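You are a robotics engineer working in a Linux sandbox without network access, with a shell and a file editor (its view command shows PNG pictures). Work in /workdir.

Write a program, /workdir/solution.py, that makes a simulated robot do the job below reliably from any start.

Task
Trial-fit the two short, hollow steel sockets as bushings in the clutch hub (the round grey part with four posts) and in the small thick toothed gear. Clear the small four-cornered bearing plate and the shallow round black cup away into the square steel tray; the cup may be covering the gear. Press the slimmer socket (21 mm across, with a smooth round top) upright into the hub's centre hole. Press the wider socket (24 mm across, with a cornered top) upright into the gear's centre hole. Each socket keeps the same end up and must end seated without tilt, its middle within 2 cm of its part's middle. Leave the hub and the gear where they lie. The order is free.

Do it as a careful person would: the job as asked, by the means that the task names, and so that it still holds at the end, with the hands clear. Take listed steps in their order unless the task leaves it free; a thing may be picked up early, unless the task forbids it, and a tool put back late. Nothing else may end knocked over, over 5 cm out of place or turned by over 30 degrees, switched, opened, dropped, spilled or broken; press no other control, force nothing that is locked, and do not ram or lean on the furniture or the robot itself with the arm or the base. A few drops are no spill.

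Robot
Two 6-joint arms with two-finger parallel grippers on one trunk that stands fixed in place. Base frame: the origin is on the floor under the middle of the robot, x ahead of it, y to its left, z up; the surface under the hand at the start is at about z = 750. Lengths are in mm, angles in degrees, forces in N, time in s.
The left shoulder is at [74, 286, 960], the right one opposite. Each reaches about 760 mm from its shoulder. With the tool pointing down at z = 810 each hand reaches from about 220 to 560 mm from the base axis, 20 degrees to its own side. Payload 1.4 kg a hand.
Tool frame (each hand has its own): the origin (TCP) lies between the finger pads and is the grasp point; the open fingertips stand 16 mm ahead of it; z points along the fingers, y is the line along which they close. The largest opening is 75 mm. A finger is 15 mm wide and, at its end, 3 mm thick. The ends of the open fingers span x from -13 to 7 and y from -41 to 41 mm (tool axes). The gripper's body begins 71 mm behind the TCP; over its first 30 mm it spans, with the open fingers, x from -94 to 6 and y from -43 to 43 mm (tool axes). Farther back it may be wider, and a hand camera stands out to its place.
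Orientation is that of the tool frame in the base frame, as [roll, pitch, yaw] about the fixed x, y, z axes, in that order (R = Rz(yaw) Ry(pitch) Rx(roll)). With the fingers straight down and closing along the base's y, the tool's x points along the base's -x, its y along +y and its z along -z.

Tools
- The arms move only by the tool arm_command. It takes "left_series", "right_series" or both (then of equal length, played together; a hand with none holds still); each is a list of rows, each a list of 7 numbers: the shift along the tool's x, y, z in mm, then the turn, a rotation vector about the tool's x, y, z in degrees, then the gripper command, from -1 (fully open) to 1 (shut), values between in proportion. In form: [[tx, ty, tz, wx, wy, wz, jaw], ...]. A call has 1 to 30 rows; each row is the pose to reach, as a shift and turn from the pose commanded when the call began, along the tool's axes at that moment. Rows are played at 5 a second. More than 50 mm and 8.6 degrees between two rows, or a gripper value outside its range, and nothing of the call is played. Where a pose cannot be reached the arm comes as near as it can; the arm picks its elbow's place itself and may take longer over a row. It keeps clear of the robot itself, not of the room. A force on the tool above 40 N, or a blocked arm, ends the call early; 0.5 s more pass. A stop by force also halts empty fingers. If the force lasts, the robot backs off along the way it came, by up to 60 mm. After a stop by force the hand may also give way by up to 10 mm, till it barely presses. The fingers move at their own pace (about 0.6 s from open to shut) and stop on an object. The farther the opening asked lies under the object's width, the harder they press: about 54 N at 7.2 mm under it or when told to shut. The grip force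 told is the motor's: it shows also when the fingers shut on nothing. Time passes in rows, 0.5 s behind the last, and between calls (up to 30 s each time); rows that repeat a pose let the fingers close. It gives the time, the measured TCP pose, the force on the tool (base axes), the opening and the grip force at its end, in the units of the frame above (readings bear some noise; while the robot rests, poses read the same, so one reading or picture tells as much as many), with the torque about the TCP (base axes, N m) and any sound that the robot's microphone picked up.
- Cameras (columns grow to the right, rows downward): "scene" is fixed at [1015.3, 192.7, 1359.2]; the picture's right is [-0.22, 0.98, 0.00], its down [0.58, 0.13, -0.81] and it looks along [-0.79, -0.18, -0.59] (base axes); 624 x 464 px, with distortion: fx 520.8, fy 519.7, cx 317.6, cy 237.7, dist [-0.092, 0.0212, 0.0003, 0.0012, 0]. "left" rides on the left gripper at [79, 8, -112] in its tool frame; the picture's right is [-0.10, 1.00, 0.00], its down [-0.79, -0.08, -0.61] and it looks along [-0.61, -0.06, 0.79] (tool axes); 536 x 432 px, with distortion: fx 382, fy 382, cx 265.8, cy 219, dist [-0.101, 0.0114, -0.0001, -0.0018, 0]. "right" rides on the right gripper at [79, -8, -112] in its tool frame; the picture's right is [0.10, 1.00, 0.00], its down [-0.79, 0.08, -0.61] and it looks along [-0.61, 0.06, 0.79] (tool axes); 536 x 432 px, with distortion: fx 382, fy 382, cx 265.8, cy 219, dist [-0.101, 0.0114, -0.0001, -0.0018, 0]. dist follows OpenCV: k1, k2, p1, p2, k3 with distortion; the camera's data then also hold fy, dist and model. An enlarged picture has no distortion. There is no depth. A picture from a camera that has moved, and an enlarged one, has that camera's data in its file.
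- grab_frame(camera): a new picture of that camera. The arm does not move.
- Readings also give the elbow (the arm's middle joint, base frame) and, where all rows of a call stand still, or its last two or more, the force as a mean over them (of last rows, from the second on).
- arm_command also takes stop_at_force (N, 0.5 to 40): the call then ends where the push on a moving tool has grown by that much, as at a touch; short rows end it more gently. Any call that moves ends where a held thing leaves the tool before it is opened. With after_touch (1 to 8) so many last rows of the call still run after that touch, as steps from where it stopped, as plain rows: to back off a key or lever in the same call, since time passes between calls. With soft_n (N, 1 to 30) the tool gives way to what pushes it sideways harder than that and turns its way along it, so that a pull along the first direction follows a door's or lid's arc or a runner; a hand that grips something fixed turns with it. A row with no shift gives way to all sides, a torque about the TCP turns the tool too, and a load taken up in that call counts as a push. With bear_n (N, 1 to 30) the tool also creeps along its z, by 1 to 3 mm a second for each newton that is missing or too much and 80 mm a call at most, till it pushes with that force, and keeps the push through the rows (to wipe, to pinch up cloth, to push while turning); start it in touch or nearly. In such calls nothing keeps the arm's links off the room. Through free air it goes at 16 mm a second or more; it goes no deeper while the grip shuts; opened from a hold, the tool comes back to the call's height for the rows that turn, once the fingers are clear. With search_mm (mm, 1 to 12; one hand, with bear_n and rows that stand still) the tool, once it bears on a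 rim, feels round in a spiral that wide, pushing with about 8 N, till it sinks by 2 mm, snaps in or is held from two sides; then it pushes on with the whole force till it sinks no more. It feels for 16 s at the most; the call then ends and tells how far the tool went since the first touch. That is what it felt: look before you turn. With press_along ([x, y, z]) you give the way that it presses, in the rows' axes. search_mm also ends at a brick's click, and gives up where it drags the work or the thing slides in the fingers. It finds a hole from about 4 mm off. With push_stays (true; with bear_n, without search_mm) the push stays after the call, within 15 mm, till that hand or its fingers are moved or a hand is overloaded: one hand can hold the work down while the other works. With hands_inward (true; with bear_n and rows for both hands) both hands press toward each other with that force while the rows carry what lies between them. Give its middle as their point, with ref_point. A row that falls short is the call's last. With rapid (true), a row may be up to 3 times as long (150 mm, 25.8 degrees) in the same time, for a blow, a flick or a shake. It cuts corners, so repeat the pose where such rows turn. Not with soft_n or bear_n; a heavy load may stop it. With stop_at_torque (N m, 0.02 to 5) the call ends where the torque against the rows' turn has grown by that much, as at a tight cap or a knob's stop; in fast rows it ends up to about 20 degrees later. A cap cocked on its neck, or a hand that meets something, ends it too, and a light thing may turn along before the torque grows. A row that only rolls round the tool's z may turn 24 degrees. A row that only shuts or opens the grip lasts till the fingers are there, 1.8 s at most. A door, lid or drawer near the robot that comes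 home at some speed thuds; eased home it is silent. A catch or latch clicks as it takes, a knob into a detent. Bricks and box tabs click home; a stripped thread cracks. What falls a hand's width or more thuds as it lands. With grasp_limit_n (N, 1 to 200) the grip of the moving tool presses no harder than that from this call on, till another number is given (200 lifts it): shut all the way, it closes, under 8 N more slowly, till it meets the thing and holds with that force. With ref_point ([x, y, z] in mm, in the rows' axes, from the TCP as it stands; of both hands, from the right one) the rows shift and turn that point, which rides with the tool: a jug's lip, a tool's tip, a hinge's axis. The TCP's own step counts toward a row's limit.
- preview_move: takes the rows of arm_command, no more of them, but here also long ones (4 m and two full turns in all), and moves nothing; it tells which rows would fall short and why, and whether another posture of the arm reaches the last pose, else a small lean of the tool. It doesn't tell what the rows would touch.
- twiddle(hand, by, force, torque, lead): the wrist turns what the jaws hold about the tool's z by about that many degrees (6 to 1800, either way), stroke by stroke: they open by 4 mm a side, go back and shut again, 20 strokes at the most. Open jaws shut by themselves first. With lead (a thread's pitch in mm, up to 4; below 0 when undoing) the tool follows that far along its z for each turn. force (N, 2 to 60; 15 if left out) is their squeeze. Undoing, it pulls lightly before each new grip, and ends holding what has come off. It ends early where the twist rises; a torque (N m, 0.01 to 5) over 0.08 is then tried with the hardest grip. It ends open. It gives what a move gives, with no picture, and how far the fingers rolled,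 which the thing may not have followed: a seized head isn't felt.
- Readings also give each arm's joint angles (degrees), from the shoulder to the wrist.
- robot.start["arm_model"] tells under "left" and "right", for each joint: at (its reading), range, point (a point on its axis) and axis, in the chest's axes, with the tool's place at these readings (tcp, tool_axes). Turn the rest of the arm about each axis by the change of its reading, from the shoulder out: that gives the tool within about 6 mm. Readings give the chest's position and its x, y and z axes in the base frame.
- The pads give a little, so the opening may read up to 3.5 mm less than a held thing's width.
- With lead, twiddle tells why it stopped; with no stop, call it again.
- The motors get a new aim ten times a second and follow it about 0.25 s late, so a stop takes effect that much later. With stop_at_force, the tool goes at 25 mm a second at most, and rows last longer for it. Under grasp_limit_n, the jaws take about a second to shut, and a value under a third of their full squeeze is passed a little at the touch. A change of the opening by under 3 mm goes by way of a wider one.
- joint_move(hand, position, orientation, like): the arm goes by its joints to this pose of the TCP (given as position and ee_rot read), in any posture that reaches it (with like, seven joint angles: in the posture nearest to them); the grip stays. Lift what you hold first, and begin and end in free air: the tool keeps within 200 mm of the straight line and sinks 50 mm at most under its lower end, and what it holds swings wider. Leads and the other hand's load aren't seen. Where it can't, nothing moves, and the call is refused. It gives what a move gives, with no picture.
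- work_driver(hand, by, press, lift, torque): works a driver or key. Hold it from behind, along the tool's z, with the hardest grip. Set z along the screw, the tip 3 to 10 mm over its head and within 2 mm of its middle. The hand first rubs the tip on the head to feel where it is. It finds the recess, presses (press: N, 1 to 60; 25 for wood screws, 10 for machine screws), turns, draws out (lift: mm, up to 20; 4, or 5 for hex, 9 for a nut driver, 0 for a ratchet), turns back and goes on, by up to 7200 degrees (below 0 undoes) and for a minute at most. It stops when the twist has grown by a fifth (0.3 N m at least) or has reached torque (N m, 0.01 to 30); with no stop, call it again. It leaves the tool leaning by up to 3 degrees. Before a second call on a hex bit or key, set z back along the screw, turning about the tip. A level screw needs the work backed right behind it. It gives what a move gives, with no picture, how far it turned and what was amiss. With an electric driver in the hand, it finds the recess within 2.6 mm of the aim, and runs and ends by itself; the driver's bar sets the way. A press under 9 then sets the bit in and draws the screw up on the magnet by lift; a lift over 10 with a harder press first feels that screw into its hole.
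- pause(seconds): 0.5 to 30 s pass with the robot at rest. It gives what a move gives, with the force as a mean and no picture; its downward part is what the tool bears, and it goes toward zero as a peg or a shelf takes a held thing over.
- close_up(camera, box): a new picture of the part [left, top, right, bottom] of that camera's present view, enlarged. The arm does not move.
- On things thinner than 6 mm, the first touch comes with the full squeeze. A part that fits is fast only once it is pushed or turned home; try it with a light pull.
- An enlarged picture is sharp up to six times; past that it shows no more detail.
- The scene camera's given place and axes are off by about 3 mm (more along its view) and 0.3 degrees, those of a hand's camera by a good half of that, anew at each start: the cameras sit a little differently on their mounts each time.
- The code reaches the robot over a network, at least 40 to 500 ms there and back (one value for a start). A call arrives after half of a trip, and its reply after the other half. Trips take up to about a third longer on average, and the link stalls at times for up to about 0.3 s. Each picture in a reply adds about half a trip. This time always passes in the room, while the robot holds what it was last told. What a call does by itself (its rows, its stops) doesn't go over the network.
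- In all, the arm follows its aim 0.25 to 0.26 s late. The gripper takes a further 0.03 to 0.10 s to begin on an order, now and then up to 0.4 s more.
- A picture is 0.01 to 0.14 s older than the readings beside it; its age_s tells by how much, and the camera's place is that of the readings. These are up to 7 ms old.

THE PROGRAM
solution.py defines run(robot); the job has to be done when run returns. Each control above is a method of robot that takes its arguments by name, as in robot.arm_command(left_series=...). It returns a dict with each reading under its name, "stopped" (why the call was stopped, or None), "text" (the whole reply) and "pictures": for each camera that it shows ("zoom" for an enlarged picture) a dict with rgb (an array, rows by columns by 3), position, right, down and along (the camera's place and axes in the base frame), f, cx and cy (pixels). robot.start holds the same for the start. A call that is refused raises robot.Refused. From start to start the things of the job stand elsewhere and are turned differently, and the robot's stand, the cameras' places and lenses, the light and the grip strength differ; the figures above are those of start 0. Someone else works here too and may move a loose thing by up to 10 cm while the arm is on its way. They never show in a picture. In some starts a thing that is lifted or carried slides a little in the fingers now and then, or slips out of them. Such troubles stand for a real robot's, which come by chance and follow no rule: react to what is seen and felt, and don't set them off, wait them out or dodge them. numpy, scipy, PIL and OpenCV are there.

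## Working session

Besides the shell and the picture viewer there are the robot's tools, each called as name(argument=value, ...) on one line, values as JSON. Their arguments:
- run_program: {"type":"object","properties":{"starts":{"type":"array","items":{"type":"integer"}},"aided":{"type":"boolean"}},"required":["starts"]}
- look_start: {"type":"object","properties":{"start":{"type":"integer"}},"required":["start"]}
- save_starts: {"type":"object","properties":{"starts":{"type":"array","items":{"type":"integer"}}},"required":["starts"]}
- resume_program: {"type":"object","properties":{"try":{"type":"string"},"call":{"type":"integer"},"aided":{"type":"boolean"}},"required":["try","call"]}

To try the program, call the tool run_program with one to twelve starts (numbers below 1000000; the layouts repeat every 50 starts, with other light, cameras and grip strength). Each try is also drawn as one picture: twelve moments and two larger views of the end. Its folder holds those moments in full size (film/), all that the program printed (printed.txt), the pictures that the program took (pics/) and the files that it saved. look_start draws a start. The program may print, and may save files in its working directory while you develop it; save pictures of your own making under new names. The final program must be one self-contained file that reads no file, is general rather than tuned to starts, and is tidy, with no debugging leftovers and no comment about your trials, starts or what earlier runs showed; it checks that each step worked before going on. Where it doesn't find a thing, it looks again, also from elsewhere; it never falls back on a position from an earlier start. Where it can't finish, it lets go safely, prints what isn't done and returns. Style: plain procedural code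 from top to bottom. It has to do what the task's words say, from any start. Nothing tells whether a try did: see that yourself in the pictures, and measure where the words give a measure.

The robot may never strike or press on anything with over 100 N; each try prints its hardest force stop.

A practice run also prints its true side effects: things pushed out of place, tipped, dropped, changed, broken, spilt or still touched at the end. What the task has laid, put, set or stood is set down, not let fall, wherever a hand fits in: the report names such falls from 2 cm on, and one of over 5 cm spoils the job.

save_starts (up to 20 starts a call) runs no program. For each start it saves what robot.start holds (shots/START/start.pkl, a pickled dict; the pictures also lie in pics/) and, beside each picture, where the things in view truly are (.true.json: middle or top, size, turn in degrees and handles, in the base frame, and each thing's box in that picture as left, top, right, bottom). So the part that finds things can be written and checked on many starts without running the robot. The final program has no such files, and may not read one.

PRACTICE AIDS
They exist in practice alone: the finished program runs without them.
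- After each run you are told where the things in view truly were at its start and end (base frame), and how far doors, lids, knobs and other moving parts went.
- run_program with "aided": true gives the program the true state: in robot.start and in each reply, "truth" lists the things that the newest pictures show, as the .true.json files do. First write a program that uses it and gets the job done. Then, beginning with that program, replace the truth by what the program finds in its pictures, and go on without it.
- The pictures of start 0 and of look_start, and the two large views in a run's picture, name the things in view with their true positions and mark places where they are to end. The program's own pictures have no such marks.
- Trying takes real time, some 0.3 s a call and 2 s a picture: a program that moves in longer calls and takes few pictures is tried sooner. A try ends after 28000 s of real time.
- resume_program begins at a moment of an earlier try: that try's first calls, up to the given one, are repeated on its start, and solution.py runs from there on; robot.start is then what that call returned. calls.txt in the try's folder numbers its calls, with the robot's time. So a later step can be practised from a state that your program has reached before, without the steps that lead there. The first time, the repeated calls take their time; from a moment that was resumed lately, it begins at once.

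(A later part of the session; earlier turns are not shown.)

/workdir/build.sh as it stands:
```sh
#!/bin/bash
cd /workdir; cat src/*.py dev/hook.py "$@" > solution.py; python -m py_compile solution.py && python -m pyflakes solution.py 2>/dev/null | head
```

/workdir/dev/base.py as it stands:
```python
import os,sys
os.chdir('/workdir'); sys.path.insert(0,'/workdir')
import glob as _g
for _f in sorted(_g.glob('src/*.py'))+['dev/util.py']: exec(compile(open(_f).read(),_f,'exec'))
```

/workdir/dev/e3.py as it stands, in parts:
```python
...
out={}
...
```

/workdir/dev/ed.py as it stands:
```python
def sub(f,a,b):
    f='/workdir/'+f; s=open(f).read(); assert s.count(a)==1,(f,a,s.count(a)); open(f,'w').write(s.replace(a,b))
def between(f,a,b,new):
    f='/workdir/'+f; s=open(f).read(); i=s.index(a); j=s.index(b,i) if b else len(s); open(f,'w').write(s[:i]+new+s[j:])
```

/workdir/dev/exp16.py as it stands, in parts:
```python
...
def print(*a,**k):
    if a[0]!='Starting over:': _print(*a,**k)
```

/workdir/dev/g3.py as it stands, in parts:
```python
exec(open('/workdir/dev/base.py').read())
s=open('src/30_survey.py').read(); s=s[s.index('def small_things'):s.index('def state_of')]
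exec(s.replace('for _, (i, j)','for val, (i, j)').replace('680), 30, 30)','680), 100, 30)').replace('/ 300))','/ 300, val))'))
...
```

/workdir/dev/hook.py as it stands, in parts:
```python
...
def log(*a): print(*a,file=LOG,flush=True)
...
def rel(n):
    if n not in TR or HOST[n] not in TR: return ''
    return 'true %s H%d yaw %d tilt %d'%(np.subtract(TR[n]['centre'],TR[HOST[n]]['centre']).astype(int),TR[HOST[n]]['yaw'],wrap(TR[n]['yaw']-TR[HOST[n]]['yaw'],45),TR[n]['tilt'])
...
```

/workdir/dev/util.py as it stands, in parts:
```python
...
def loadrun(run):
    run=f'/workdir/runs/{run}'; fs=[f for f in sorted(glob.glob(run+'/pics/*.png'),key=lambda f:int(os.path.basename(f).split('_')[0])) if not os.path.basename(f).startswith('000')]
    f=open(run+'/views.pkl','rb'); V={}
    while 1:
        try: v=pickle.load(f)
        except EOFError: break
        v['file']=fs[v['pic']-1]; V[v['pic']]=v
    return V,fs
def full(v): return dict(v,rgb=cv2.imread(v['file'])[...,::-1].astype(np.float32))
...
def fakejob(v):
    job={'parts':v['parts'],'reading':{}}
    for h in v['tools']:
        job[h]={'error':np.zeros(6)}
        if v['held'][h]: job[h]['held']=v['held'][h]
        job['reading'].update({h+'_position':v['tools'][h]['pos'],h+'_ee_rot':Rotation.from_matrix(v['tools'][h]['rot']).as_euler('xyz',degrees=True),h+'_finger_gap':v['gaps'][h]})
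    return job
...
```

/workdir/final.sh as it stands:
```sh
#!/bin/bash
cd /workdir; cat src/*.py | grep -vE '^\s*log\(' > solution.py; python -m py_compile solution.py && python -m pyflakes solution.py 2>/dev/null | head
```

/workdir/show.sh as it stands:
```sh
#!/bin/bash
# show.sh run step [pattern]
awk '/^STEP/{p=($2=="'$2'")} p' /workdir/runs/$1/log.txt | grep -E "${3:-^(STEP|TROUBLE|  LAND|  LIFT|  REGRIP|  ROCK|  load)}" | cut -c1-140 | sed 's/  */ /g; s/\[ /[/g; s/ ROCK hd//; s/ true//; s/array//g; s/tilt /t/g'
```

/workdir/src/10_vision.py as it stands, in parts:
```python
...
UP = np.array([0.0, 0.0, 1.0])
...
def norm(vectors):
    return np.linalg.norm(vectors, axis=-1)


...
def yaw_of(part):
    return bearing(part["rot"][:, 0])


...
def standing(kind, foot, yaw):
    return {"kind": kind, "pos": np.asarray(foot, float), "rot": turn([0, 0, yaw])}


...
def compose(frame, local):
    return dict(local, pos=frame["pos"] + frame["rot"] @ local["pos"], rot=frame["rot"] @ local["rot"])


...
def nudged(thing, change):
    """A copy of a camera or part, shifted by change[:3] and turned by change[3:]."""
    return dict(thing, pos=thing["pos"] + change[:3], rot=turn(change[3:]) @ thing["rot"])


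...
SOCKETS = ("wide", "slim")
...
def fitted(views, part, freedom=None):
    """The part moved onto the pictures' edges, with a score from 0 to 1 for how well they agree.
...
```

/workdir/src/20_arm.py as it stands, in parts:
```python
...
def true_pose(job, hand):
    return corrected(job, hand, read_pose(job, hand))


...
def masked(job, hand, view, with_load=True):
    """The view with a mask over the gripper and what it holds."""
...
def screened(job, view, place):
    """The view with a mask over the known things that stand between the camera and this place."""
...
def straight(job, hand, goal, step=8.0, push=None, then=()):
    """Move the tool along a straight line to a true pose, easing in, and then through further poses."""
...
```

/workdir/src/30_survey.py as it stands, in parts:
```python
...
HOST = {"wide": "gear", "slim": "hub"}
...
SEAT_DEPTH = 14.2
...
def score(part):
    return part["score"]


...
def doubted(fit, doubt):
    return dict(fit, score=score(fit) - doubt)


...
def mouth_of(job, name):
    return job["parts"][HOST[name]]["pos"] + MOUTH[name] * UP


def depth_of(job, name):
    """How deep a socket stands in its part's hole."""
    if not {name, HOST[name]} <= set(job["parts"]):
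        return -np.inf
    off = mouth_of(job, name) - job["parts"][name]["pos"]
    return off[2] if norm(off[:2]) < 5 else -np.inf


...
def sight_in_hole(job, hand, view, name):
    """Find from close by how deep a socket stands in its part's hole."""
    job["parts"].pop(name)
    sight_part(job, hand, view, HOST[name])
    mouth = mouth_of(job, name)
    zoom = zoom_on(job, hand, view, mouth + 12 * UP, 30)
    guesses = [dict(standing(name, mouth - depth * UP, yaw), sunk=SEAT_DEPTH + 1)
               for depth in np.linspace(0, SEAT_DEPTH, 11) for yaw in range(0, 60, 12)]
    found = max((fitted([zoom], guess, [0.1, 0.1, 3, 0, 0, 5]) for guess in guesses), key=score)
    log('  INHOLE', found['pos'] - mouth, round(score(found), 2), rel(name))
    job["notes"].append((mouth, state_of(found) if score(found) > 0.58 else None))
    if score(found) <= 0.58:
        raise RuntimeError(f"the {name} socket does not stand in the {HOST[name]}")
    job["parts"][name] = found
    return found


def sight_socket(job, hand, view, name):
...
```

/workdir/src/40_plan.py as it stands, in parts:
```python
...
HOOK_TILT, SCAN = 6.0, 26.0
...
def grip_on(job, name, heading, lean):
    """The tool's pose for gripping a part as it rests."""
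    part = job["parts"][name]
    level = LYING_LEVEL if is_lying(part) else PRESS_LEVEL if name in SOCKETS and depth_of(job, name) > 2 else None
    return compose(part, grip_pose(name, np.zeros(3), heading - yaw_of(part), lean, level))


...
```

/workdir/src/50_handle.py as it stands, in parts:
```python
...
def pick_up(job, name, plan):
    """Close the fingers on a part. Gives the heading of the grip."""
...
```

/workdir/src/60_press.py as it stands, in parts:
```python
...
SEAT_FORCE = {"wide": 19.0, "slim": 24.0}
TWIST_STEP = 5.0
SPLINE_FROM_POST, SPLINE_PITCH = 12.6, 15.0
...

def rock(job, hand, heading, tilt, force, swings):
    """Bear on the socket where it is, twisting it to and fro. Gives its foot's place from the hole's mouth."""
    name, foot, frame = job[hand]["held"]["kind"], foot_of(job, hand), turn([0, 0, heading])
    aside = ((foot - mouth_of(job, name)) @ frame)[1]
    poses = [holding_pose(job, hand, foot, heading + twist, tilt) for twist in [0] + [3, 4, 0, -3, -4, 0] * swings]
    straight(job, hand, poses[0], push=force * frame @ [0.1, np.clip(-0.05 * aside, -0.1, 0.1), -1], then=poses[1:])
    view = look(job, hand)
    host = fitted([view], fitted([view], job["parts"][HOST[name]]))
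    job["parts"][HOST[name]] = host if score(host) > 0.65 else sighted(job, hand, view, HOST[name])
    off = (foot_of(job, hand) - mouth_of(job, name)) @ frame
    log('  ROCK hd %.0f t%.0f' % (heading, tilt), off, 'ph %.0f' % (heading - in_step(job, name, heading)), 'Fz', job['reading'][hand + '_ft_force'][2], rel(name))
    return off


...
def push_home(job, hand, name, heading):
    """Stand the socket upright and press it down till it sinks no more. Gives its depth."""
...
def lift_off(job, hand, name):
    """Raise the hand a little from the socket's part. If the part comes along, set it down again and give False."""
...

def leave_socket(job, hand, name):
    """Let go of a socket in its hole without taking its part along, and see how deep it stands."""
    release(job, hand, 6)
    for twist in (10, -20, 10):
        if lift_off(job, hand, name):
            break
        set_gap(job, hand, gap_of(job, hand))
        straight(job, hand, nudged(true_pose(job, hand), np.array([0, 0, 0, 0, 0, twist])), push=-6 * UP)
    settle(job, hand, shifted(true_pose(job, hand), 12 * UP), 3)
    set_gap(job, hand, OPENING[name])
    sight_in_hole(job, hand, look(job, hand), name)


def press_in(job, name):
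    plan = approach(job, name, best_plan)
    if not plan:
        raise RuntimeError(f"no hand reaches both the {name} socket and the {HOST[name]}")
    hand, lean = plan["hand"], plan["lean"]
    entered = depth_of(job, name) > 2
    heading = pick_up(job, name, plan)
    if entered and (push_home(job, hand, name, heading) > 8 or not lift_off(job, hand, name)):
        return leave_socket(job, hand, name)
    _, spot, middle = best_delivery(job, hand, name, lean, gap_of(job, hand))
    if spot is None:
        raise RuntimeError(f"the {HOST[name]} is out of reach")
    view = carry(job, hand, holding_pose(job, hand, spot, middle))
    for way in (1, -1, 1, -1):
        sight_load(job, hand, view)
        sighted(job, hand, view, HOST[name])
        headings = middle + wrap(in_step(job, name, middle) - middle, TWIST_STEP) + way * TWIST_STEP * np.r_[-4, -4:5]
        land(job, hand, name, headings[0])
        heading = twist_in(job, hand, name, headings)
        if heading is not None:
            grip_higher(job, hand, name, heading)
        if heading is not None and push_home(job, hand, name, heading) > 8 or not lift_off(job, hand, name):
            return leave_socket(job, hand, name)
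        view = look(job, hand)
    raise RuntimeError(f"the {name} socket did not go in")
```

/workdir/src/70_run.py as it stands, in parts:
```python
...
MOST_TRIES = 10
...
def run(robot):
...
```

View /workdir/v/a.png

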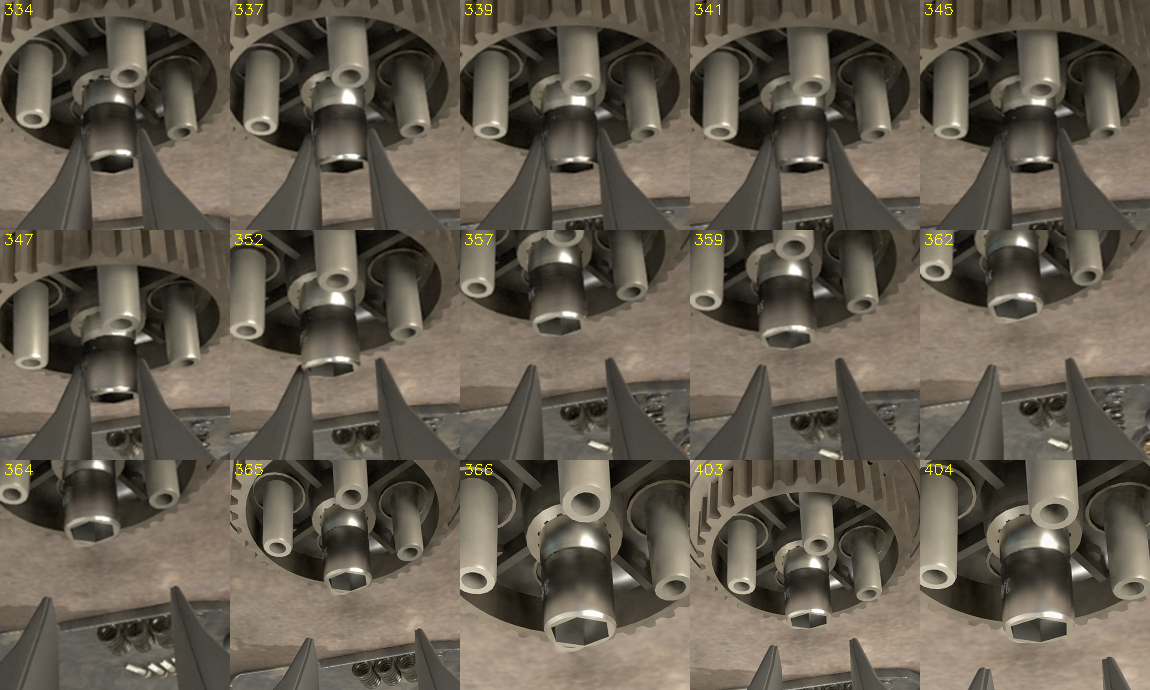

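```bash
cd /workdir && cat > /tmp/e.py <<'E'
exec(open('/workdir/dev/ed.py').read())
f='src/30_survey.py'
sub(f,'''    """Find from close by how deep a socket stands in its part's hole."""''','''    """Find from close by how deep a socket stands in its part's hole, or how it leans in the hole's mouth."""''')
sub(f,'''    log('  INHOLE', found['pos'] - mouth, round(score(found), 2), rel(name))
''','''    log('  INHOLE', found['pos'] - mouth, round(score(found), 2), rel(name))
    if score(found) <= 0.58 or found["pos"][2] > mouth[2] - 5:
        guesses = [nudged(dict(standing(name, mouth - UP, yaw), sunk=4), np.array([0, 0, 0, a, b, 0]))
                   for a in range(-12, 13, 6) for b in range(-12, 13, 6) for yaw in range(0, 60, 12)]
        aslant = max((fitted([zoom], guess, [0.2, 0.2, 1, 5, 5, 5]) for guess in guesses), key=score)
        log('  ASLANT', aslant['pos'] - mouth, aslant['rot'][:2, 2] * 57, round(score(aslant), 2))
        found = max(found, doubted(aslant, 0.06), key=score)
''')
f='src/60_press.py'
sub(f,'def rock(job, hand, heading, tilt, force, swings):','def rock(job, hand, heading, tilt, force, swings, onward=0.1):')
sub(f,'''    straight(job, hand, poses[0], push=force * frame @ [0.1, np.clip(-0.05 * aside, -0.1, 0.1), -1], then=poses[1:])
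''','''    push = force * frame @ [onward, np.clip(-0.05 * aside, -0.1, 0.1), -1]
    straight(job, hand, poses[0], push=push, then=poses[1:])
''')
sub(f,'def leave_socket','''def work_loose(job, hand, name):
    """Lift the socket off its hole, drawing it back upright where it has jammed aslant. Gives False if it sticks."""
    heading = yaw_of(compose(true_pose(job, hand), job[hand]["held"]))
    for pull in (0.2, 0.35, 0.5):
        if lift_off(job, hand, name):
            return True
        rock(job, hand, heading, -HOOK_TILT, SWAY_FORCE, 2, -pull)
    return lift_off(job, hand, name)


def leave_socket''')
sub(f,'TWIST_STEP = 5.0','SWAY_FORCE = 8.0\nTWIST_STEP = 5.0')
sub(f,'''    entered = depth_of(job, name) > 2
    heading = pick_up(job, name, plan)
    if entered and (push_home(job, hand, name, heading) > 8 or not lift_off(job, hand, name)):
''','''    depth = depth_of(job, name)
    heading = pick_up(job, name, plan)
    if depth > 2 and push_home(job, hand, name, heading) > 8 or depth > -3 and not work_loose(job, hand, name):
''')
sub(f,'> 8 or not lift_off(job, hand, name):\n            return leave','> 8 or not work_loose(job, hand, name):\n            return leave')
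E
python /tmp/e.py; cat > dev/exp17.py <<'E'
# practice only: slim socket known to be at the hub
ORDER=('slim',); MOST_TRIES=2
_survey=survey; N=[0]
def missing(job,expected): return []
def survey(job):
    _survey(job)
    if not N[0]: job['parts']['slim']=dict(standing('slim',mouth_of(job,'slim')-2*UP,0),sunk=15); job['parts']['wide']=dict(standing('wide',mouth_of(job,'wide')-14*UP,0),sunk=15)
    N[0]+=1
E
./build.sh dev/exp17.py
```

```text
(no output)
```

resume_program(try="051_start42", call=368, aided=true)

```text
start 42: the program ran to its end; ended at 723 s after 110 calls; force stops 0; side effects: none; picture: runs/052_start42/film.png
truly, at the start (base frame, mm): clutch lifter plate middle [650.0, 19.0, 756.0], turned -90.0 degrees; steel soaking tray middle [416.0, 191.0, 770.0], turned -86.0 degrees; socket middle [422.0, -28.0, 764.0], turned -42.0 degrees; clutch hub middle [560.0, 30.0, 766.0], turned -90.0 degrees; oil spinner cup middle [460.0, -110.0, 772.0], turned -90.0 degrees; socket middle [429.0, -285.0, 764.0], turned 76.0 degrees; primary drive gear middle [460.0, -110.0, 757.0], turned -90.0 degrees; wire brush middle [365.0, -470.0, 770.0], turned 88.0 degrees; blue plastic scraper middle [474.0, -444.0, 761.0], turned 85.0 degrees; used clutch spring middle [688.0, -107.0, 762.0], turned -123.0 degrees; low round stool middle [666.0, 353.0, 833.0], turned -90.0 degrees
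truly, at the end (base frame, mm): clutch lifter plate middle [382.0, 150.0, 760.0], turned -69.0 degrees; steel soaking tray middle [416.0, 191.0, 770.0], turned -86.0 degrees; socket middle [555.0, 26.0, 768.0], turned -45.0 degrees; clutch hub middle [555.0, 26.0, 766.0], turned -90.0 degrees; oil spinner cup middle [450.0, 194.0, 761.0], turned -59.0 degrees; socket middle [461.0, -110.0, 765.0], turned 69.0 degrees; primary drive gear middle [461.0, -110.0, 757.0], turned -91.0 degrees; wire brush middle [365.0, -470.0, 770.0], turned 88.0 degrees; oily grey rag middle [390.0, -750.0, 758.0], its own corners [[451.0, -673.0, 751.0], [485.0, -762.0, 751.0], [361.0, -856.0, 751.0], [301.0, -739.0, 749.0]], 72% lying open; blue plastic scraper middle [474.0, -444.0, 761.0], turned 85.0 degrees
All done.
real 196 s, cpu 63, calls 110, pics 75
```

```bash
cd /workdir; ./show.sh $(ls runs | tail -1) slim '^(STEP|TROUBLE|  LAND|  LIFT|  REGRIP|  ROCK|  load|  INHOLE|  ASLANT|  plan|Trace|.*Error)'
```

```text
STEP slim
 plan slim 0.6858142970459852 ['left', np.float64(-0.0), 36]
 plan slim 0.6858116663767461 ['left', np.float64(-0.0), 36]
 INHOLE [-0. -0.5 -1.5] 0.65 [2 -1 14] H-90 yaw 0 t8
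 ASLANT [0. -0. -2.2] [6. -5.8] 0.91
 plan slim 0.8753695602951953 ['left', np.float64(-44.7), 39]
 plan slim 0.8727602782820827 ['left', np.float64(-44.7), 39]
 INHOLE [0.2 0. -1.1] 0.76 [2 -1 14] H-90 yaw 0 t8
 ASLANT [0.1 0. -2.3] [5.7 -6. ] 0.93
 INHOLE [0.1 0. -1.3] 0.68 [2 -1 14] H-90 yaw 0 t8
 ASLANT [0.1 -0. -2.1] [5.5 -5.5] 0.88
 -44 t0 [0.2 0.2 -7.3] ph 1 Fz 9.5 [0 0 9] H-91 yaw 1 t1
 -44 t0 [0.1 0.4 -12. ] ph 0 Fz 8.8 [0 0 4] H-89 yaw 0 t0
 -44 t0 [0.1 0.4 -13.3] ph 1 Fz 10.7 [-1 0 3] H-91 yaw 1 t0
 -44 t0 [0.2 0.4 -14.1] ph 1 Fz 11.7 [0 0 2] H-90 yaw 0 t0
 -44 t0 [0.5 0.5 -14.3] ph 0 Fz 11.7 [0 0 2] H-90 yaw 0 t0
 LIFT True [(([-1. , 0.9, 0.7]), 0.73), (([5.2, -4.4, 8.9]), 0.3)]
 INHOLE [-0. 0. -14.2] 0.92 [0 0 2] H-90 yaw 0 t0
```

```bash
cd /workdir && cp src_bak8/60_press.py src/60_press.py && cat > /tmp/e.py <<'E'
exec(open('/workdir/dev/ed.py').read())
sub('src/60_press.py','''    entered = depth_of(job, name) > 2
    heading = pick_up(job, name, plan)
    if entered and (''','''    at_hole = depth_of(job, name) > -3
    heading = pick_up(job, name, plan)
    if at_hole and (''')
sub('src/40_plan.py','depth_of(job, name) > 2 else None','depth_of(job, name) > 1 else None')
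E
python /tmp/e.py; cat > dev/asl.py <<'E'
exec(open('/workdir/dev/base.py').read())
from multiprocessing import Pool
def one(run):
    V,fs=loadrun(run); out=[]
    for v in V.values():
        if v['tag'].split()[-3:-1]!=['zoom_on','sight_in_hole']: continue
        hand=v['tag'].split()[1]; job=fakejob(v)
        name=min((n for n in SOCKETS if HOST[n] in job['parts']),key=lambda n:norm(mouth_of(job,n)-v['tools'][hand]['pos'])); mouth=mouth_of(job,name)
        zoom=screened(job,masked(job,hand,full(v)),mouth+12*UP)
        guesses = [dict(standing(name, mouth - depth * UP, yaw), sunk=SEAT_DEPTH + 1) for depth in np.linspace(0, SEAT_DEPTH, 11) for yaw in range(0, 60, 12)]
        found = max((fitted([zoom], guess, [0.1, 0.1, 3, 0, 0, 5]) for guess in guesses), key=score)
        if score(found) <= 0.68 or found["pos"][2] > mouth[2] - 5:
            guesses = [nudged(dict(standing(name, mouth - UP, yaw), sunk=4), np.array([0, 0, 0, a, b, 0])) for a in range(-12, 13, 6) for b in range(-12, 13, 6) for yaw in range(0, 60, 12)]
            a = max((fitted([zoom], guess, [0.2, 0.2, 1, 5, 5, 5]) for guess in guesses), key=score)
            out.append('%s%s %s d%.1f %.2f|d%.1f t%.0f %.2f%s'%(run.split('start')[1],name[0],v['tag'].split()[-1][0],(mouth-found['pos'])[2],score(found),(mouth-a['pos'])[2],norm(a['rot'][:2,2])*57,score(a),' WINS' if score(a)-0.06>score(found) else ''))
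    return out
cv2.setNumThreads(1)
R=[os.path.basename(r) for r in sorted(glob.glob('runs/04[1-5]_*'))]
with Pool(2) as p: print('; '.join(sum(p.map(one,R),[])))
E
time python dev/asl.py
```

```text
72s g d4.8 0.89|d3.3 t3 0.78; 76s g d4.7 0.89|d5.1 t2 0.87; 84s g d4.4 0.87|d4.4 t0 0.85; 100s l d3.7 0.85|d2.7 t2 0.86; 100s s d3.7 0.92|d3.7 t0 0.93; 100s s d4.0 0.93|d3.7 t0 0.93; 106s g d4.0 0.91|d4.0 t1 0.90
real	0m59.338s
user	1m55.666s
sys	0m0.502s
```

```bash
cd /workdir && cp -r src src_bak9 && ./final.sh && diff solution_v051.py solution.py; awk 'length>120' solution.py | wc -l; md5sum solution.py; df -h /workdir | tail -1
```

```text
1124c1124
<     """Find from close by how deep a socket stands in its part's hole."""
---
>     """Find from close by how deep a socket stands in its part's hole, or how it leans in the hole's mouth."""
1131a1132,1136
>     if score(found) <= 0.58 or found["pos"][2] > mouth[2] - 5:
>         guesses = [nudged(dict(standing(name, mouth - UP, yaw), sunk=4), np.array([0, 0, 0, a, b, 0]))
>                    for a in range(-12, 13, 6) for b in range(-12, 13, 6) for yaw in range(0, 60, 12)]
>         aslant = max((fitted([zoom], guess, [0.2, 0.2, 1, 5, 5, 5]) for guess in guesses), key=score)
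>         found = max(found, doubted(aslant, 0.06), key=score)
1266c1271
<     level = LYING_LEVEL if is_lying(part) else PRESS_LEVEL if name in SOCKETS and depth_of(job, name) > 2 else None
---
>     level = LYING_LEVEL if is_lying(part) else PRESS_LEVEL if name in SOCKETS and depth_of(job, name) > 1 else None
1711c1716
<     entered = depth_of(job, name) > 2
---
>     at_hole = depth_of(job, name) > -3
1713c1718
<     if entered and (push_home(job, hand, name, heading) > 8 or not lift_off(job, hand, name)):
---
>     if at_hole and (push_home(job, hand, name, heading) > 8 or not lift_off(job, hand, name)):
0
a5e5198f58d99186e8a35b08ecb69211  solution.py
/dev/vda        252G   20G   62G  24% /
```

run_program(starts=[92,109,110,112,114,116,117,119,123,131])

```text
start 92: the program ran to its end; ended at 706 s after 418 calls; force stops 0; side effects: none; picture: runs/053_start92/film.png
truly, at the start (base frame, mm): clutch lifter plate middle [650.0, 19.0, 756.0], turned -90.0 degrees; steel soaking tray middle [416.0, 191.0, 770.0], turned -86.0 degrees; socket middle [422.0, -28.0, 764.0], turned -42.0 degrees; clutch hub middle [560.0, 30.0, 766.0], turned -90.0 degrees; oil spinner cup middle [460.0, -110.0, 772.0], turned -90.0 degrees; socket middle [429.0, -285.0, 764.0], turned 76.0 degrees; primary drive gear middle [460.0, -110.0, 757.0], turned -90.0 degrees; wire brush middle [365.0, -470.0, 770.0], turned 88.0 degrees; blue plastic scraper middle [474.0, -444.0, 761.0], turned 85.0 degrees; used clutch spring middle [688.0, -107.0, 762.0], turned -123.0 degrees; low round stool middle [666.0, 353.0, 833.0], turned -90.0 degrees; used clutch spring middle [698.0, -91.0, 762.0], turned -123.0 degrees
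truly, at the end (base frame, mm): clutch lifter plate middle [378.0, 222.0, 760.0], turned -29.0 degrees; steel soaking tray middle [416.0, 191.0, 770.0], turned -86.0 degrees; socket middle [562.0, 30.0, 768.0], turned -45.0 degrees; clutch hub middle [562.0, 30.0, 766.0], turned -90.0 degrees; oil spinner cup middle [452.0, 194.0, 761.0], turned -59.0 degrees; socket middle [460.0, -109.0, 765.0], turned 71.0 degrees; primary drive gear middle [461.0, -109.0, 757.0], turned -92.0 degrees; wire brush middle [365.0, -470.0, 770.0], turned 88.0 degrees; oily grey rag middle [390.0, -750.0, 758.0], its own corners [[451.0, -673.0, 751.0], [485.0, -762.0, 751.0], [361.0, -856.0, 751.0], [301.0, -739.0, 749.0]], 72% lying open; blue plastic scraper middle [474.0, -444.0, 761.0], turned 85.0 degrees
Starting over: the fingers did not get round the plate
All done.

start 109: the program ran to its end; ended at 665 s after 374 calls; force stops 0; side effects: none; picture: runs/053_start109/film.png
truly, at the start (base frame, mm): clutch lifter plate middle [650.0, 69.0, 756.0], turned -90.0 degrees; steel soaking tray middle [499.0, 249.0, 770.0], turned -90.0 degrees; socket middle [351.0, 206.0, 764.0], turned 47.0 degrees; clutch hub middle [510.0, 58.0, 766.0], turned -83.0 degrees; oil spinner cup middle [460.0, -60.0, 772.0], turned -90.0 degrees; socket middle [455.0, -136.0, 764.0], turned -180.0 degrees; primary drive gear middle [460.0, -60.0, 757.0], turned -90.0 degrees; wire brush middle [365.0, -420.0, 770.0], turned 88.0 degrees; low round stool middle [665.0, 403.0, 833.0], turned -90.0 degrees
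truly, at the end (base frame, mm): clutch lifter plate middle [535.0, 214.0, 760.0], turned -79.0 degrees; steel soaking tray middle [500.0, 249.0, 770.0], turned -90.0 degrees; socket middle [511.0, 58.0, 768.0], turned 53.0 degrees; clutch hub middle [511.0, 58.0, 766.0], turned -82.0 degrees; oil spinner cup middle [461.0, 250.0, 761.0], turned -55.0 degrees; socket middle [466.0, -60.0, 765.0], turned -170.0 degrees; primary drive gear middle [466.0, -60.0, 757.0], turned -93.0 degrees; oily grey rag middle [390.0, -700.0, 758.0], its own corners [[451.0, -623.0, 751.0], [486.0, -712.0, 751.0], [361.0, -806.0, 751.0], [301.0, -689.0, 749.0]], 72% lying open; wire brush middle [365.0, -420.0, 770.0], turned 88.0 degrees
Starting over: the slim socket is not as it was thought to be
All done.

start 110: the program ran to its end; ended at 482 s after 336 calls; force stops 0; side effects: none; picture: runs/053_start110/film.png
truly, at the start (base frame, mm): clutch lifter plate middle [600.0, -31.0, 756.0], turned -90.0 degrees; steel soaking tray middle [369.0, 206.0, 770.0], turned -147.0 degrees; socket middle [330.0, -115.0, 764.0], turned 56.0 degrees; clutch hub middle [510.0, -20.0, 766.0], turned -90.0 degrees; oil spinner cup middle [410.0, -160.0, 772.0], turned -90.0 degrees; socket middle [418.0, -348.0, 764.0], turned -126.0 degrees; primary drive gear middle [410.0, -160.0, 757.0], turned -90.0 degrees; low round stool middle [616.0, 303.0, 833.0], turned -90.0 degrees; wire brush middle [315.0, -520.0, 770.0], turned 88.0 degrees; used clutch spring middle [638.0, -157.0, 762.0], turned -123.0 degrees; used clutch spring middle [648.0, -141.0, 762.0], turned -123.0 degrees; used clutch spring middle [658.0, -125.0, 762.0], turned -123.0 degrees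; blue plastic scraper middle [424.0, -494.0, 761.0], turned 85.0 degrees
truly, at the end (base frame, mm): clutch lifter plate middle [417.0, 193.0, 760.0], turned -77.0 degrees; steel soaking tray middle [369.0, 206.0, 770.0], turned -147.0 degrees; socket middle [510.0, -19.0, 768.0], turned 42.0 degrees; clutch hub middle [510.0, -19.0, 766.0], turned -93.0 degrees; oil spinner cup middle [340.0, 186.0, 761.0], turned -67.0 degrees; socket middle [411.0, -160.0, 765.0], turned -113.0 degrees; primary drive gear middle [411.0, -160.0, 757.0], turned -93.0 degrees; wire brush middle [315.0, -520.0, 770.0], turned 88.0 degrees; blue plastic scraper middle [424.0, -494.0, 761.0], turned 85.0 degrees; oily grey rag middle [340.0, -800.0, 758.0], its own corners [[401.0, -723.0, 751.0], [435.0, -812.0, 751.0], [311.0, -906.0, 751.0], [251.0, -789.0, 749.0]], 72% lying open
All done.

start 112: the program ran to its end; ended at 548 s after 324 calls; force stops 0; side effects: none; picture: runs/053_start112/film.png
truly, at the start (base frame, mm): clutch lifter plate middle [550.0, 19.0, 756.0], turned -90.0 degrees; steel soaking tray middle [325.0, 243.0, 770.0], turned 33.0 degrees; socket middle [289.0, 21.0, 764.0], turned 112.0 degrees; clutch hub middle [395.0, 26.0, 766.0], turned 100.0 degrees; oil spinner cup middle [360.0, -110.0, 772.0], turned -90.0 degrees; socket middle [273.0, -223.0, 764.0], turned 147.0 degrees; primary drive gear middle [360.0, -110.0, 757.0], turned -90.0 degrees; used clutch spring middle [588.0, -107.0, 762.0], turned -123.0 degrees; used clutch spring middle [598.0, -91.0, 762.0], turned -123.0 degrees; used clutch spring middle [608.0, -75.0, 762.0], turned -123.0 degrees; wire brush middle [265.0, -470.0, 770.0], turned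 88.0 degrees; used clutch spring middle [640.0, -77.0, 770.0], turned -90.0 degrees; black side panel middle [653.0, -149.0, 762.0], turned -90.0 degrees; blue plastic scraper middle [374.0, -444.0, 761.0], turned 85.0 degrees; clutch flange bolt middle [667.0, -166.0, 757.0], turned 75.0 degrees; socket extension bar middle [644.0, 53.0, 763.0], turned -90.0 degrees
truly, at the end (base frame, mm): clutch lifter plate middle [314.0, 193.0, 760.0], turned -76.0 degrees; steel soaking tray middle [325.0, 243.0, 770.0], turned 33.0 degrees; socket middle [396.0, 26.0, 768.0], turned 100.0 degrees; clutch hub middle [396.0, 26.0, 766.0], turned 100.0 degrees; oil spinner cup middle [354.0, 262.0, 761.0], turned -27.0 degrees; socket middle [362.0, -109.0, 765.0], turned 152.0 degrees; primary drive gear middle [362.0, -109.0, 757.0], turned -89.0 degrees; wire brush middle [265.0, -470.0, 770.0], turned 88.0 degrees; oily grey rag middle [290.0, -750.0, 758.0], its own corners [[351.0, -673.0, 751.0], [386.0, -762.0, 751.0], [261.0, -856.0, 751.0], [201.0, -739.0, 749.0]], 72% lying open; blue plastic scraper middle [374.0, -444.0, 761.0], turned 85.0 degrees
All done.

start 114: the program ran to its end; ended at 529 s after 358 calls; force stops 0; side effects: none; picture: runs/053_start114/film.png
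truly, at the start (base frame, mm): clutch lifter plate middle [600.0, -31.0, 756.0], turned -90.0 degrees; steel soaking tray middle [375.0, 146.0, 770.0], turned -1.0 degrees; socket middle [359.0, -37.0, 764.0], turned -141.0 degrees; clutch hub middle [510.0, -20.0, 766.0], turned -90.0 degrees; oil spinner cup middle [410.0, -160.0, 772.0], turned -90.0 degrees; socket middle [383.0, -333.0, 764.0], turned 105.0 degrees; primary drive gear middle [410.0, -160.0, 757.0], turned -90.0 degrees; wire brush middle [315.0, -520.0, 770.0], turned 88.0 degrees; used clutch spring middle [638.0, -157.0, 762.0], turned -123.0 degrees; used clutch spring middle [648.0, -141.0, 762.0], turned -123.0 degrees; used clutch spring middle [658.0, -125.0, 762.0], turned -123.0 degrees; blue plastic scraper middle [424.0, -494.0, 761.0], turned 85.0 degrees
truly, at the end (base frame, mm): clutch lifter plate middle [413.0, 187.0, 760.0], turned -26.0 degrees; steel soaking tray middle [375.0, 146.0, 770.0], turned -1.0 degrees; socket middle [509.0, -21.0, 768.0], turned -135.0 degrees; clutch hub middle [509.0, -21.0, 766.0], turned -90.0 degrees; oil spinner cup middle [373.0, 110.0, 761.0], turned -44.0 degrees; socket middle [411.0, -161.0, 765.0], turned 124.0 degrees; primary drive gear middle [411.0, -161.0, 757.0], turned -90.0 degrees; wire brush middle [315.0, -520.0, 770.0], turned 88.0 degrees; blue plastic scraper middle [424.0, -494.0, 761.0], turned 85.0 degrees; oily grey rag middle [340.0, -800.0, 758.0], its own corners [[401.0, -723.0, 751.0], [435.0, -812.0, 751.0], [311.0, -906.0, 751.0], [251.0, -789.0, 749.0]], 72% lying open
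All done.

start 116: the program ran to its end; ended at 568 s after 340 calls; force stops 0; side effects: none; picture: runs/053_start116/film.png
truly, at the start (base frame, mm): clutch lifter plate middle [600.0, 19.0, 756.0], turned -90.0 degrees; steel soaking tray middle [374.0, 274.0, 770.0], turned 166.0 degrees; socket middle [333.0, 6.0, 764.0], turned 117.0 degrees; clutch hub middle [408.0, 94.0, 766.0], turned -1.0 degrees; oil spinner cup middle [410.0, -110.0, 772.0], turned -90.0 degrees; socket middle [341.0, -218.0, 764.0], turned -101.0 degrees; primary drive gear middle [410.0, -110.0, 757.0], turned -90.0 degrees; wire brush middle [315.0, -470.0, 770.0], turned 88.0 degrees; used clutch spring middle [638.0, -107.0, 762.0], turned -123.0 degrees; blue plastic scraper middle [424.0, -444.0, 761.0], turned 85.0 degrees; used clutch spring middle [648.0, -91.0, 762.0], turned -123.0 degrees; used clutch spring middle [658.0, -75.0, 762.0], turned -123.0 degrees; used clutch spring middle [690.0, -77.0, 770.0], turned -90.0 degrees
truly, at the end (base frame, mm): clutch lifter plate middle [331.0, 249.0, 760.0], turned -41.0 degrees; steel soaking tray middle [374.0, 274.0, 770.0], turned 166.0 degrees; socket middle [408.0, 93.0, 768.0], turned 135.0 degrees; clutch hub middle [408.0, 93.0, 766.0], turned 0.0 degrees; oil spinner cup middle [406.0, 265.0, 761.0], turned -47.0 degrees; socket middle [411.0, -110.0, 765.0], turned -108.0 degrees; primary drive gear middle [411.0, -110.0, 757.0], turned -91.0 degrees; wire brush middle [315.0, -470.0, 770.0], turned 88.0 degrees; oily grey rag middle [340.0, -750.0, 758.0], its own corners [[401.0, -673.0, 751.0], [435.0, -762.0, 751.0], [311.0, -856.0, 751.0], [251.0, -739.0, 749.0]], 72% lying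 open; blue plastic scraper middle [424.0, -444.0, 761.0], turned 85.0 degrees
All done.

start 117: the program ran to its end; ended at 611 s after 397 calls; force stops 0; side effects: none; picture: runs/053_start117/film.png
truly, at the start (base frame, mm): clutch lifter plate middle [600.0, 19.0, 756.0], turned -90.0 degrees; steel soaking tray middle [379.0, 316.0, 770.0], turned 16.0 degrees; socket middle [336.0, 59.0, 764.0], turned 116.0 degrees; clutch hub middle [510.0, 30.0, 766.0], turned -90.0 degrees; oil spinner cup middle [410.0, -110.0, 772.0], turned -90.0 degrees; socket middle [397.0, -167.0, 764.0], turned -60.0 degrees; primary drive gear middle [410.0, -110.0, 757.0], turned -90.0 degrees; low round stool middle [616.0, 353.0, 833.0], turned -90.0 degrees; small nut middle [654.0, 193.0, 752.0], turned -80.0 degrees; wire brush middle [315.0, -470.0, 770.0], turned 88.0 degrees; used clutch spring middle [638.0, -107.0, 762.0], turned -123.0 degrees; used clutch spring middle [648.0, -91.0, 762.0], turned -123.0 degrees; used clutch spring middle [658.0, -75.0, 762.0], turned -123.0 degrees
truly, at the end (base frame, mm): clutch lifter plate middle [353.0, 272.0, 760.0], turned -53.0 degrees; steel soaking tray middle [379.0, 316.0, 770.0], turned 16.0 degrees; socket middle [509.0, 30.0, 768.0], turned 91.0 degrees; clutch hub middle [509.0, 30.0, 766.0], turned -89.0 degrees; oil spinner cup middle [412.0, 327.0, 761.0], turned -37.0 degrees; socket middle [410.0, -110.0, 765.0], turned -48.0 degrees; primary drive gear middle [410.0, -110.0, 757.0], turned -89.0 degrees; wire brush middle [315.0, -470.0, 770.0], turned 88.0 degrees; oily grey rag middle [340.0, -750.0, 758.0], its own corners [[401.0, -673.0, 751.0], [435.0, -762.0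, 751.0], [311.0, -856.0, 751.0], [251.0, -739.0, 749.0]], 72% lying open; blue plastic scraper middle [424.0, -444.0, 761.0], turned 85.0 degrees
Starting over: the wide socket is not as it was thought to be
All done.

start 119: the program ran to its end; ended at 700 s after 407 calls; force stops 0; side effects: none; picture: runs/053_start119/film.png
truly, at the start (base frame, mm): clutch lifter plate middle [595.0, 192.0, 756.0], turned -12.0 degrees; steel soaking tray middle [432.0, 348.0, 770.0], turned 102.0 degrees; socket middle [358.0, 28.0, 764.0], turned -18.0 degrees; clutch hub middle [560.0, 80.0, 766.0], turned -90.0 degrees; oil spinner cup middle [460.0, -60.0, 772.0], turned -90.0 degrees; socket middle [473.0, -146.0, 764.0], turned -134.0 degrees; primary drive gear middle [460.0, -60.0, 757.0], turned -90.0 degrees; wire brush middle [365.0, -420.0, 770.0], turned 88.0 degrees; low round stool middle [666.0, 403.0, 833.0], turned -90.0 degrees
truly, at the end (base frame, mm): clutch lifter plate middle [457.0, 390.0, 760.0], turned 14.0 degrees; steel soaking tray middle [432.0, 348.0, 770.0], turned 102.0 degrees; socket middle [558.0, 79.0, 768.0], turned -44.0 degrees; clutch hub middle [558.0, 79.0, 766.0], turned -89.0 degrees; oil spinner cup middle [394.0, 341.0, 761.0], turned -42.0 degrees; socket middle [462.0, -59.0, 765.0], turned -171.0 degrees; primary drive gear middle [462.0, -59.0, 757.0], turned -88.0 degrees; wire brush middle [365.0, -420.0, 770.0], turned 88.0 degrees; oily grey rag middle [390.0, -700.0, 758.0], its own corners [[451.0, -623.0, 751.0], [485.0, -712.0, 751.0], [361.0, -806.0, 751.0], [301.0, -689.0, 749.0]], 72% lying open; blue plastic scraper middle [474.0, -394.0, 761.0], turned 85.0 degrees
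Starting over: the plate is not where it was thought to be
All done.

start 123: the program ran to its end; ended at 625 s after 384 calls; force stops 0; side effects: none; picture: runs/053_start123/film.png
truly, at the start (base frame, mm): clutch lifter plate middle [650.0, 19.0, 756.0], turned -90.0 degrees; steel soaking tray middle [428.0, 228.0, 770.0], turned 116.0 degrees; socket middle [468.0, 87.0, 764.0], turned 29.0 degrees; clutch hub middle [560.0, 30.0, 766.0], turned -90.0 degrees; oil spinner cup middle [460.0, -110.0, 772.0], turned -90.0 degrees; socket middle [343.0, -236.0, 764.0], turned 24.0 degrees; primary drive gear middle [460.0, -110.0, 757.0], turned -90.0 degrees; wire brush middle [365.0, -470.0, 770.0], turned 88.0 degrees; blue plastic scraper middle [474.0, -444.0, 761.0], turned 85.0 degrees; used clutch spring middle [688.0, -107.0, 762.0], turned -123.0 degrees; used clutch spring middle [698.0, -91.0, 762.0], turned -123.0 degrees
truly, at the end (base frame, mm): clutch lifter plate middle [411.0, 181.0, 760.0], turned -95.0 degrees; steel soaking tray middle [428.0, 228.0, 770.0], turned 116.0 degrees; socket middle [561.0, 28.0, 768.0], turned 46.0 degrees; clutch hub middle [561.0, 28.0, 766.0], turned -89.0 degrees; oil spinner cup middle [461.0, 244.0, 761.0], turned -38.0 degrees; socket middle [464.0, -112.0, 765.0], turned 13.0 degrees; primary drive gear middle [464.0, -112.0, 757.0], turned -87.0 degrees; wire brush middle [365.0, -470.0, 770.0], turned 88.0 degrees; oily grey rag middle [390.0, -750.0, 758.0], its own corners [[451.0, -673.0, 751.0], [485.0, -762.0, 751.0], [361.0, -856.0, 751.0], [301.0, -739.0, 749.0]], 72% lying open; blue plastic scraper middle [474.0, -444.0, 761.0], turned 85.0 degrees
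Starting over: the plate is not where it was thought to be
All done.

start 131: the program ran to its end; ended at 499 s after 329 calls; force stops 0; side effects: none; picture: runs/053_start131/film.png
truly, at the start (base frame, mm): clutch lifter plate middle [593.0, 43.0, 756.0], turned -174.0 degrees; steel soaking tray middle [358.0, 240.0, 770.0], turned -9.0 degrees; socket middle [300.0, 56.0, 764.0], turned 148.0 degrees; clutch hub middle [451.0, 32.0, 766.0], turned -176.0 degrees; oil spinner cup middle [410.0, -110.0, 772.0], turned -90.0 degrees; socket middle [282.0, -307.0, 764.0], turned -163.0 degrees; primary drive gear middle [410.0, -110.0, 757.0], turned -90.0 degrees; wire brush middle [315.0, -470.0, 770.0], turned 88.0 degrees; used clutch spring middle [638.0, -107.0, 762.0], turned -123.0 degrees; blue plastic scraper middle [424.0, -444.0, 761.0], turned 85.0 degrees; low round stool middle [616.0, 353.0, 833.0], turned -90.0 degrees; used clutch spring middle [648.0, -91.0, 762.0], turned -123.0 degrees; small nut middle [654.0, 193.0, 752.0], turned -80.0 degrees; used clutch spring middle [658.0, -75.0, 762.0], turned -123.0 degrees; socket extension bar middle [694.0, 52.0, 763.0], turned -90.0 degrees; used clutch spring middle [690.0, -77.0, 770.0], turned -90.0 degrees
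truly, at the end (base frame, mm): clutch lifter plate middle [316.0, 207.0, 760.0], turned -129.0 degrees; steel soaking tray middle [358.0, 240.0, 770.0], turned -9.0 degrees; socket middle [452.0, 32.0, 768.0], turned 94.0 degrees; clutch hub middle [452.0, 32.0, 766.0], turned -176.0 degrees; oil spinner cup middle [391.0, 235.0, 761.0], turned -51.0 degrees; socket middle [411.0, -110.0, 765.0], turned -172.0 degrees; primary drive gear middle [411.0, -110.0, 757.0], turned -91.0 degrees; wire brush middle [315.0, -470.0, 770.0], turned 88.0 degrees; oily grey rag middle [340.0, -750.0, 758.0], its own corners [[401.0, -673.0, 751.0], [435.0, -762.0, 751.0], [311.0, -856.0, 751.0], [251.0, -739.0, 749.0]], 72% lying open; blue plastic scraper middle [424.0, -444.0, 761.0], turned 85.0 degrees
All done.
```

```bash
cd /workdir && cat > dev/verify.py <<'E'
exec(open('/workdir/dev/base.py').read())
rows=[[],[]]
for r in sorted(glob.glob(f'runs/{sys.argv[1]}_*'),key=lambda r:int(r.split('start')[1])):
    fs=sorted(glob.glob(r+'/pics/*.png'),key=lambda f:int(os.path.basename(f).split('_')[0]))
    ends=[fs[i-1] for i,f in enumerate(fs) if 'scene' in f and i>5 and 'zoom' in fs[i-1] and 'zoom' in fs[i-2] and 'zoom' not in fs[i-3]]
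    for row,f in zip(rows,ends[-2:]):
        im=cv2.imread(f); h,w=im.shape[:2]; im=cv2.resize(im[:,(w-h)//2:(w+h)//2],(200,200),interpolation=cv2.INTER_AREA); im=(255*(im/255)**0.75).astype(np.uint8)
        im=np.ascontiguousarray(im[::-1,::-1]); cv2.putText(im,r.split('start')[1],(3,14),0,0.5,(0,255,255),1); row.append(im)
n=(len(rows[0])+1)//2
cv2.imwrite('v/a.png',np.vstack([np.hstack(row[i:i+n]) for i in (0,n) for row in rows]))
E
python dev/verify.py 053
```

```text
(no output)
```

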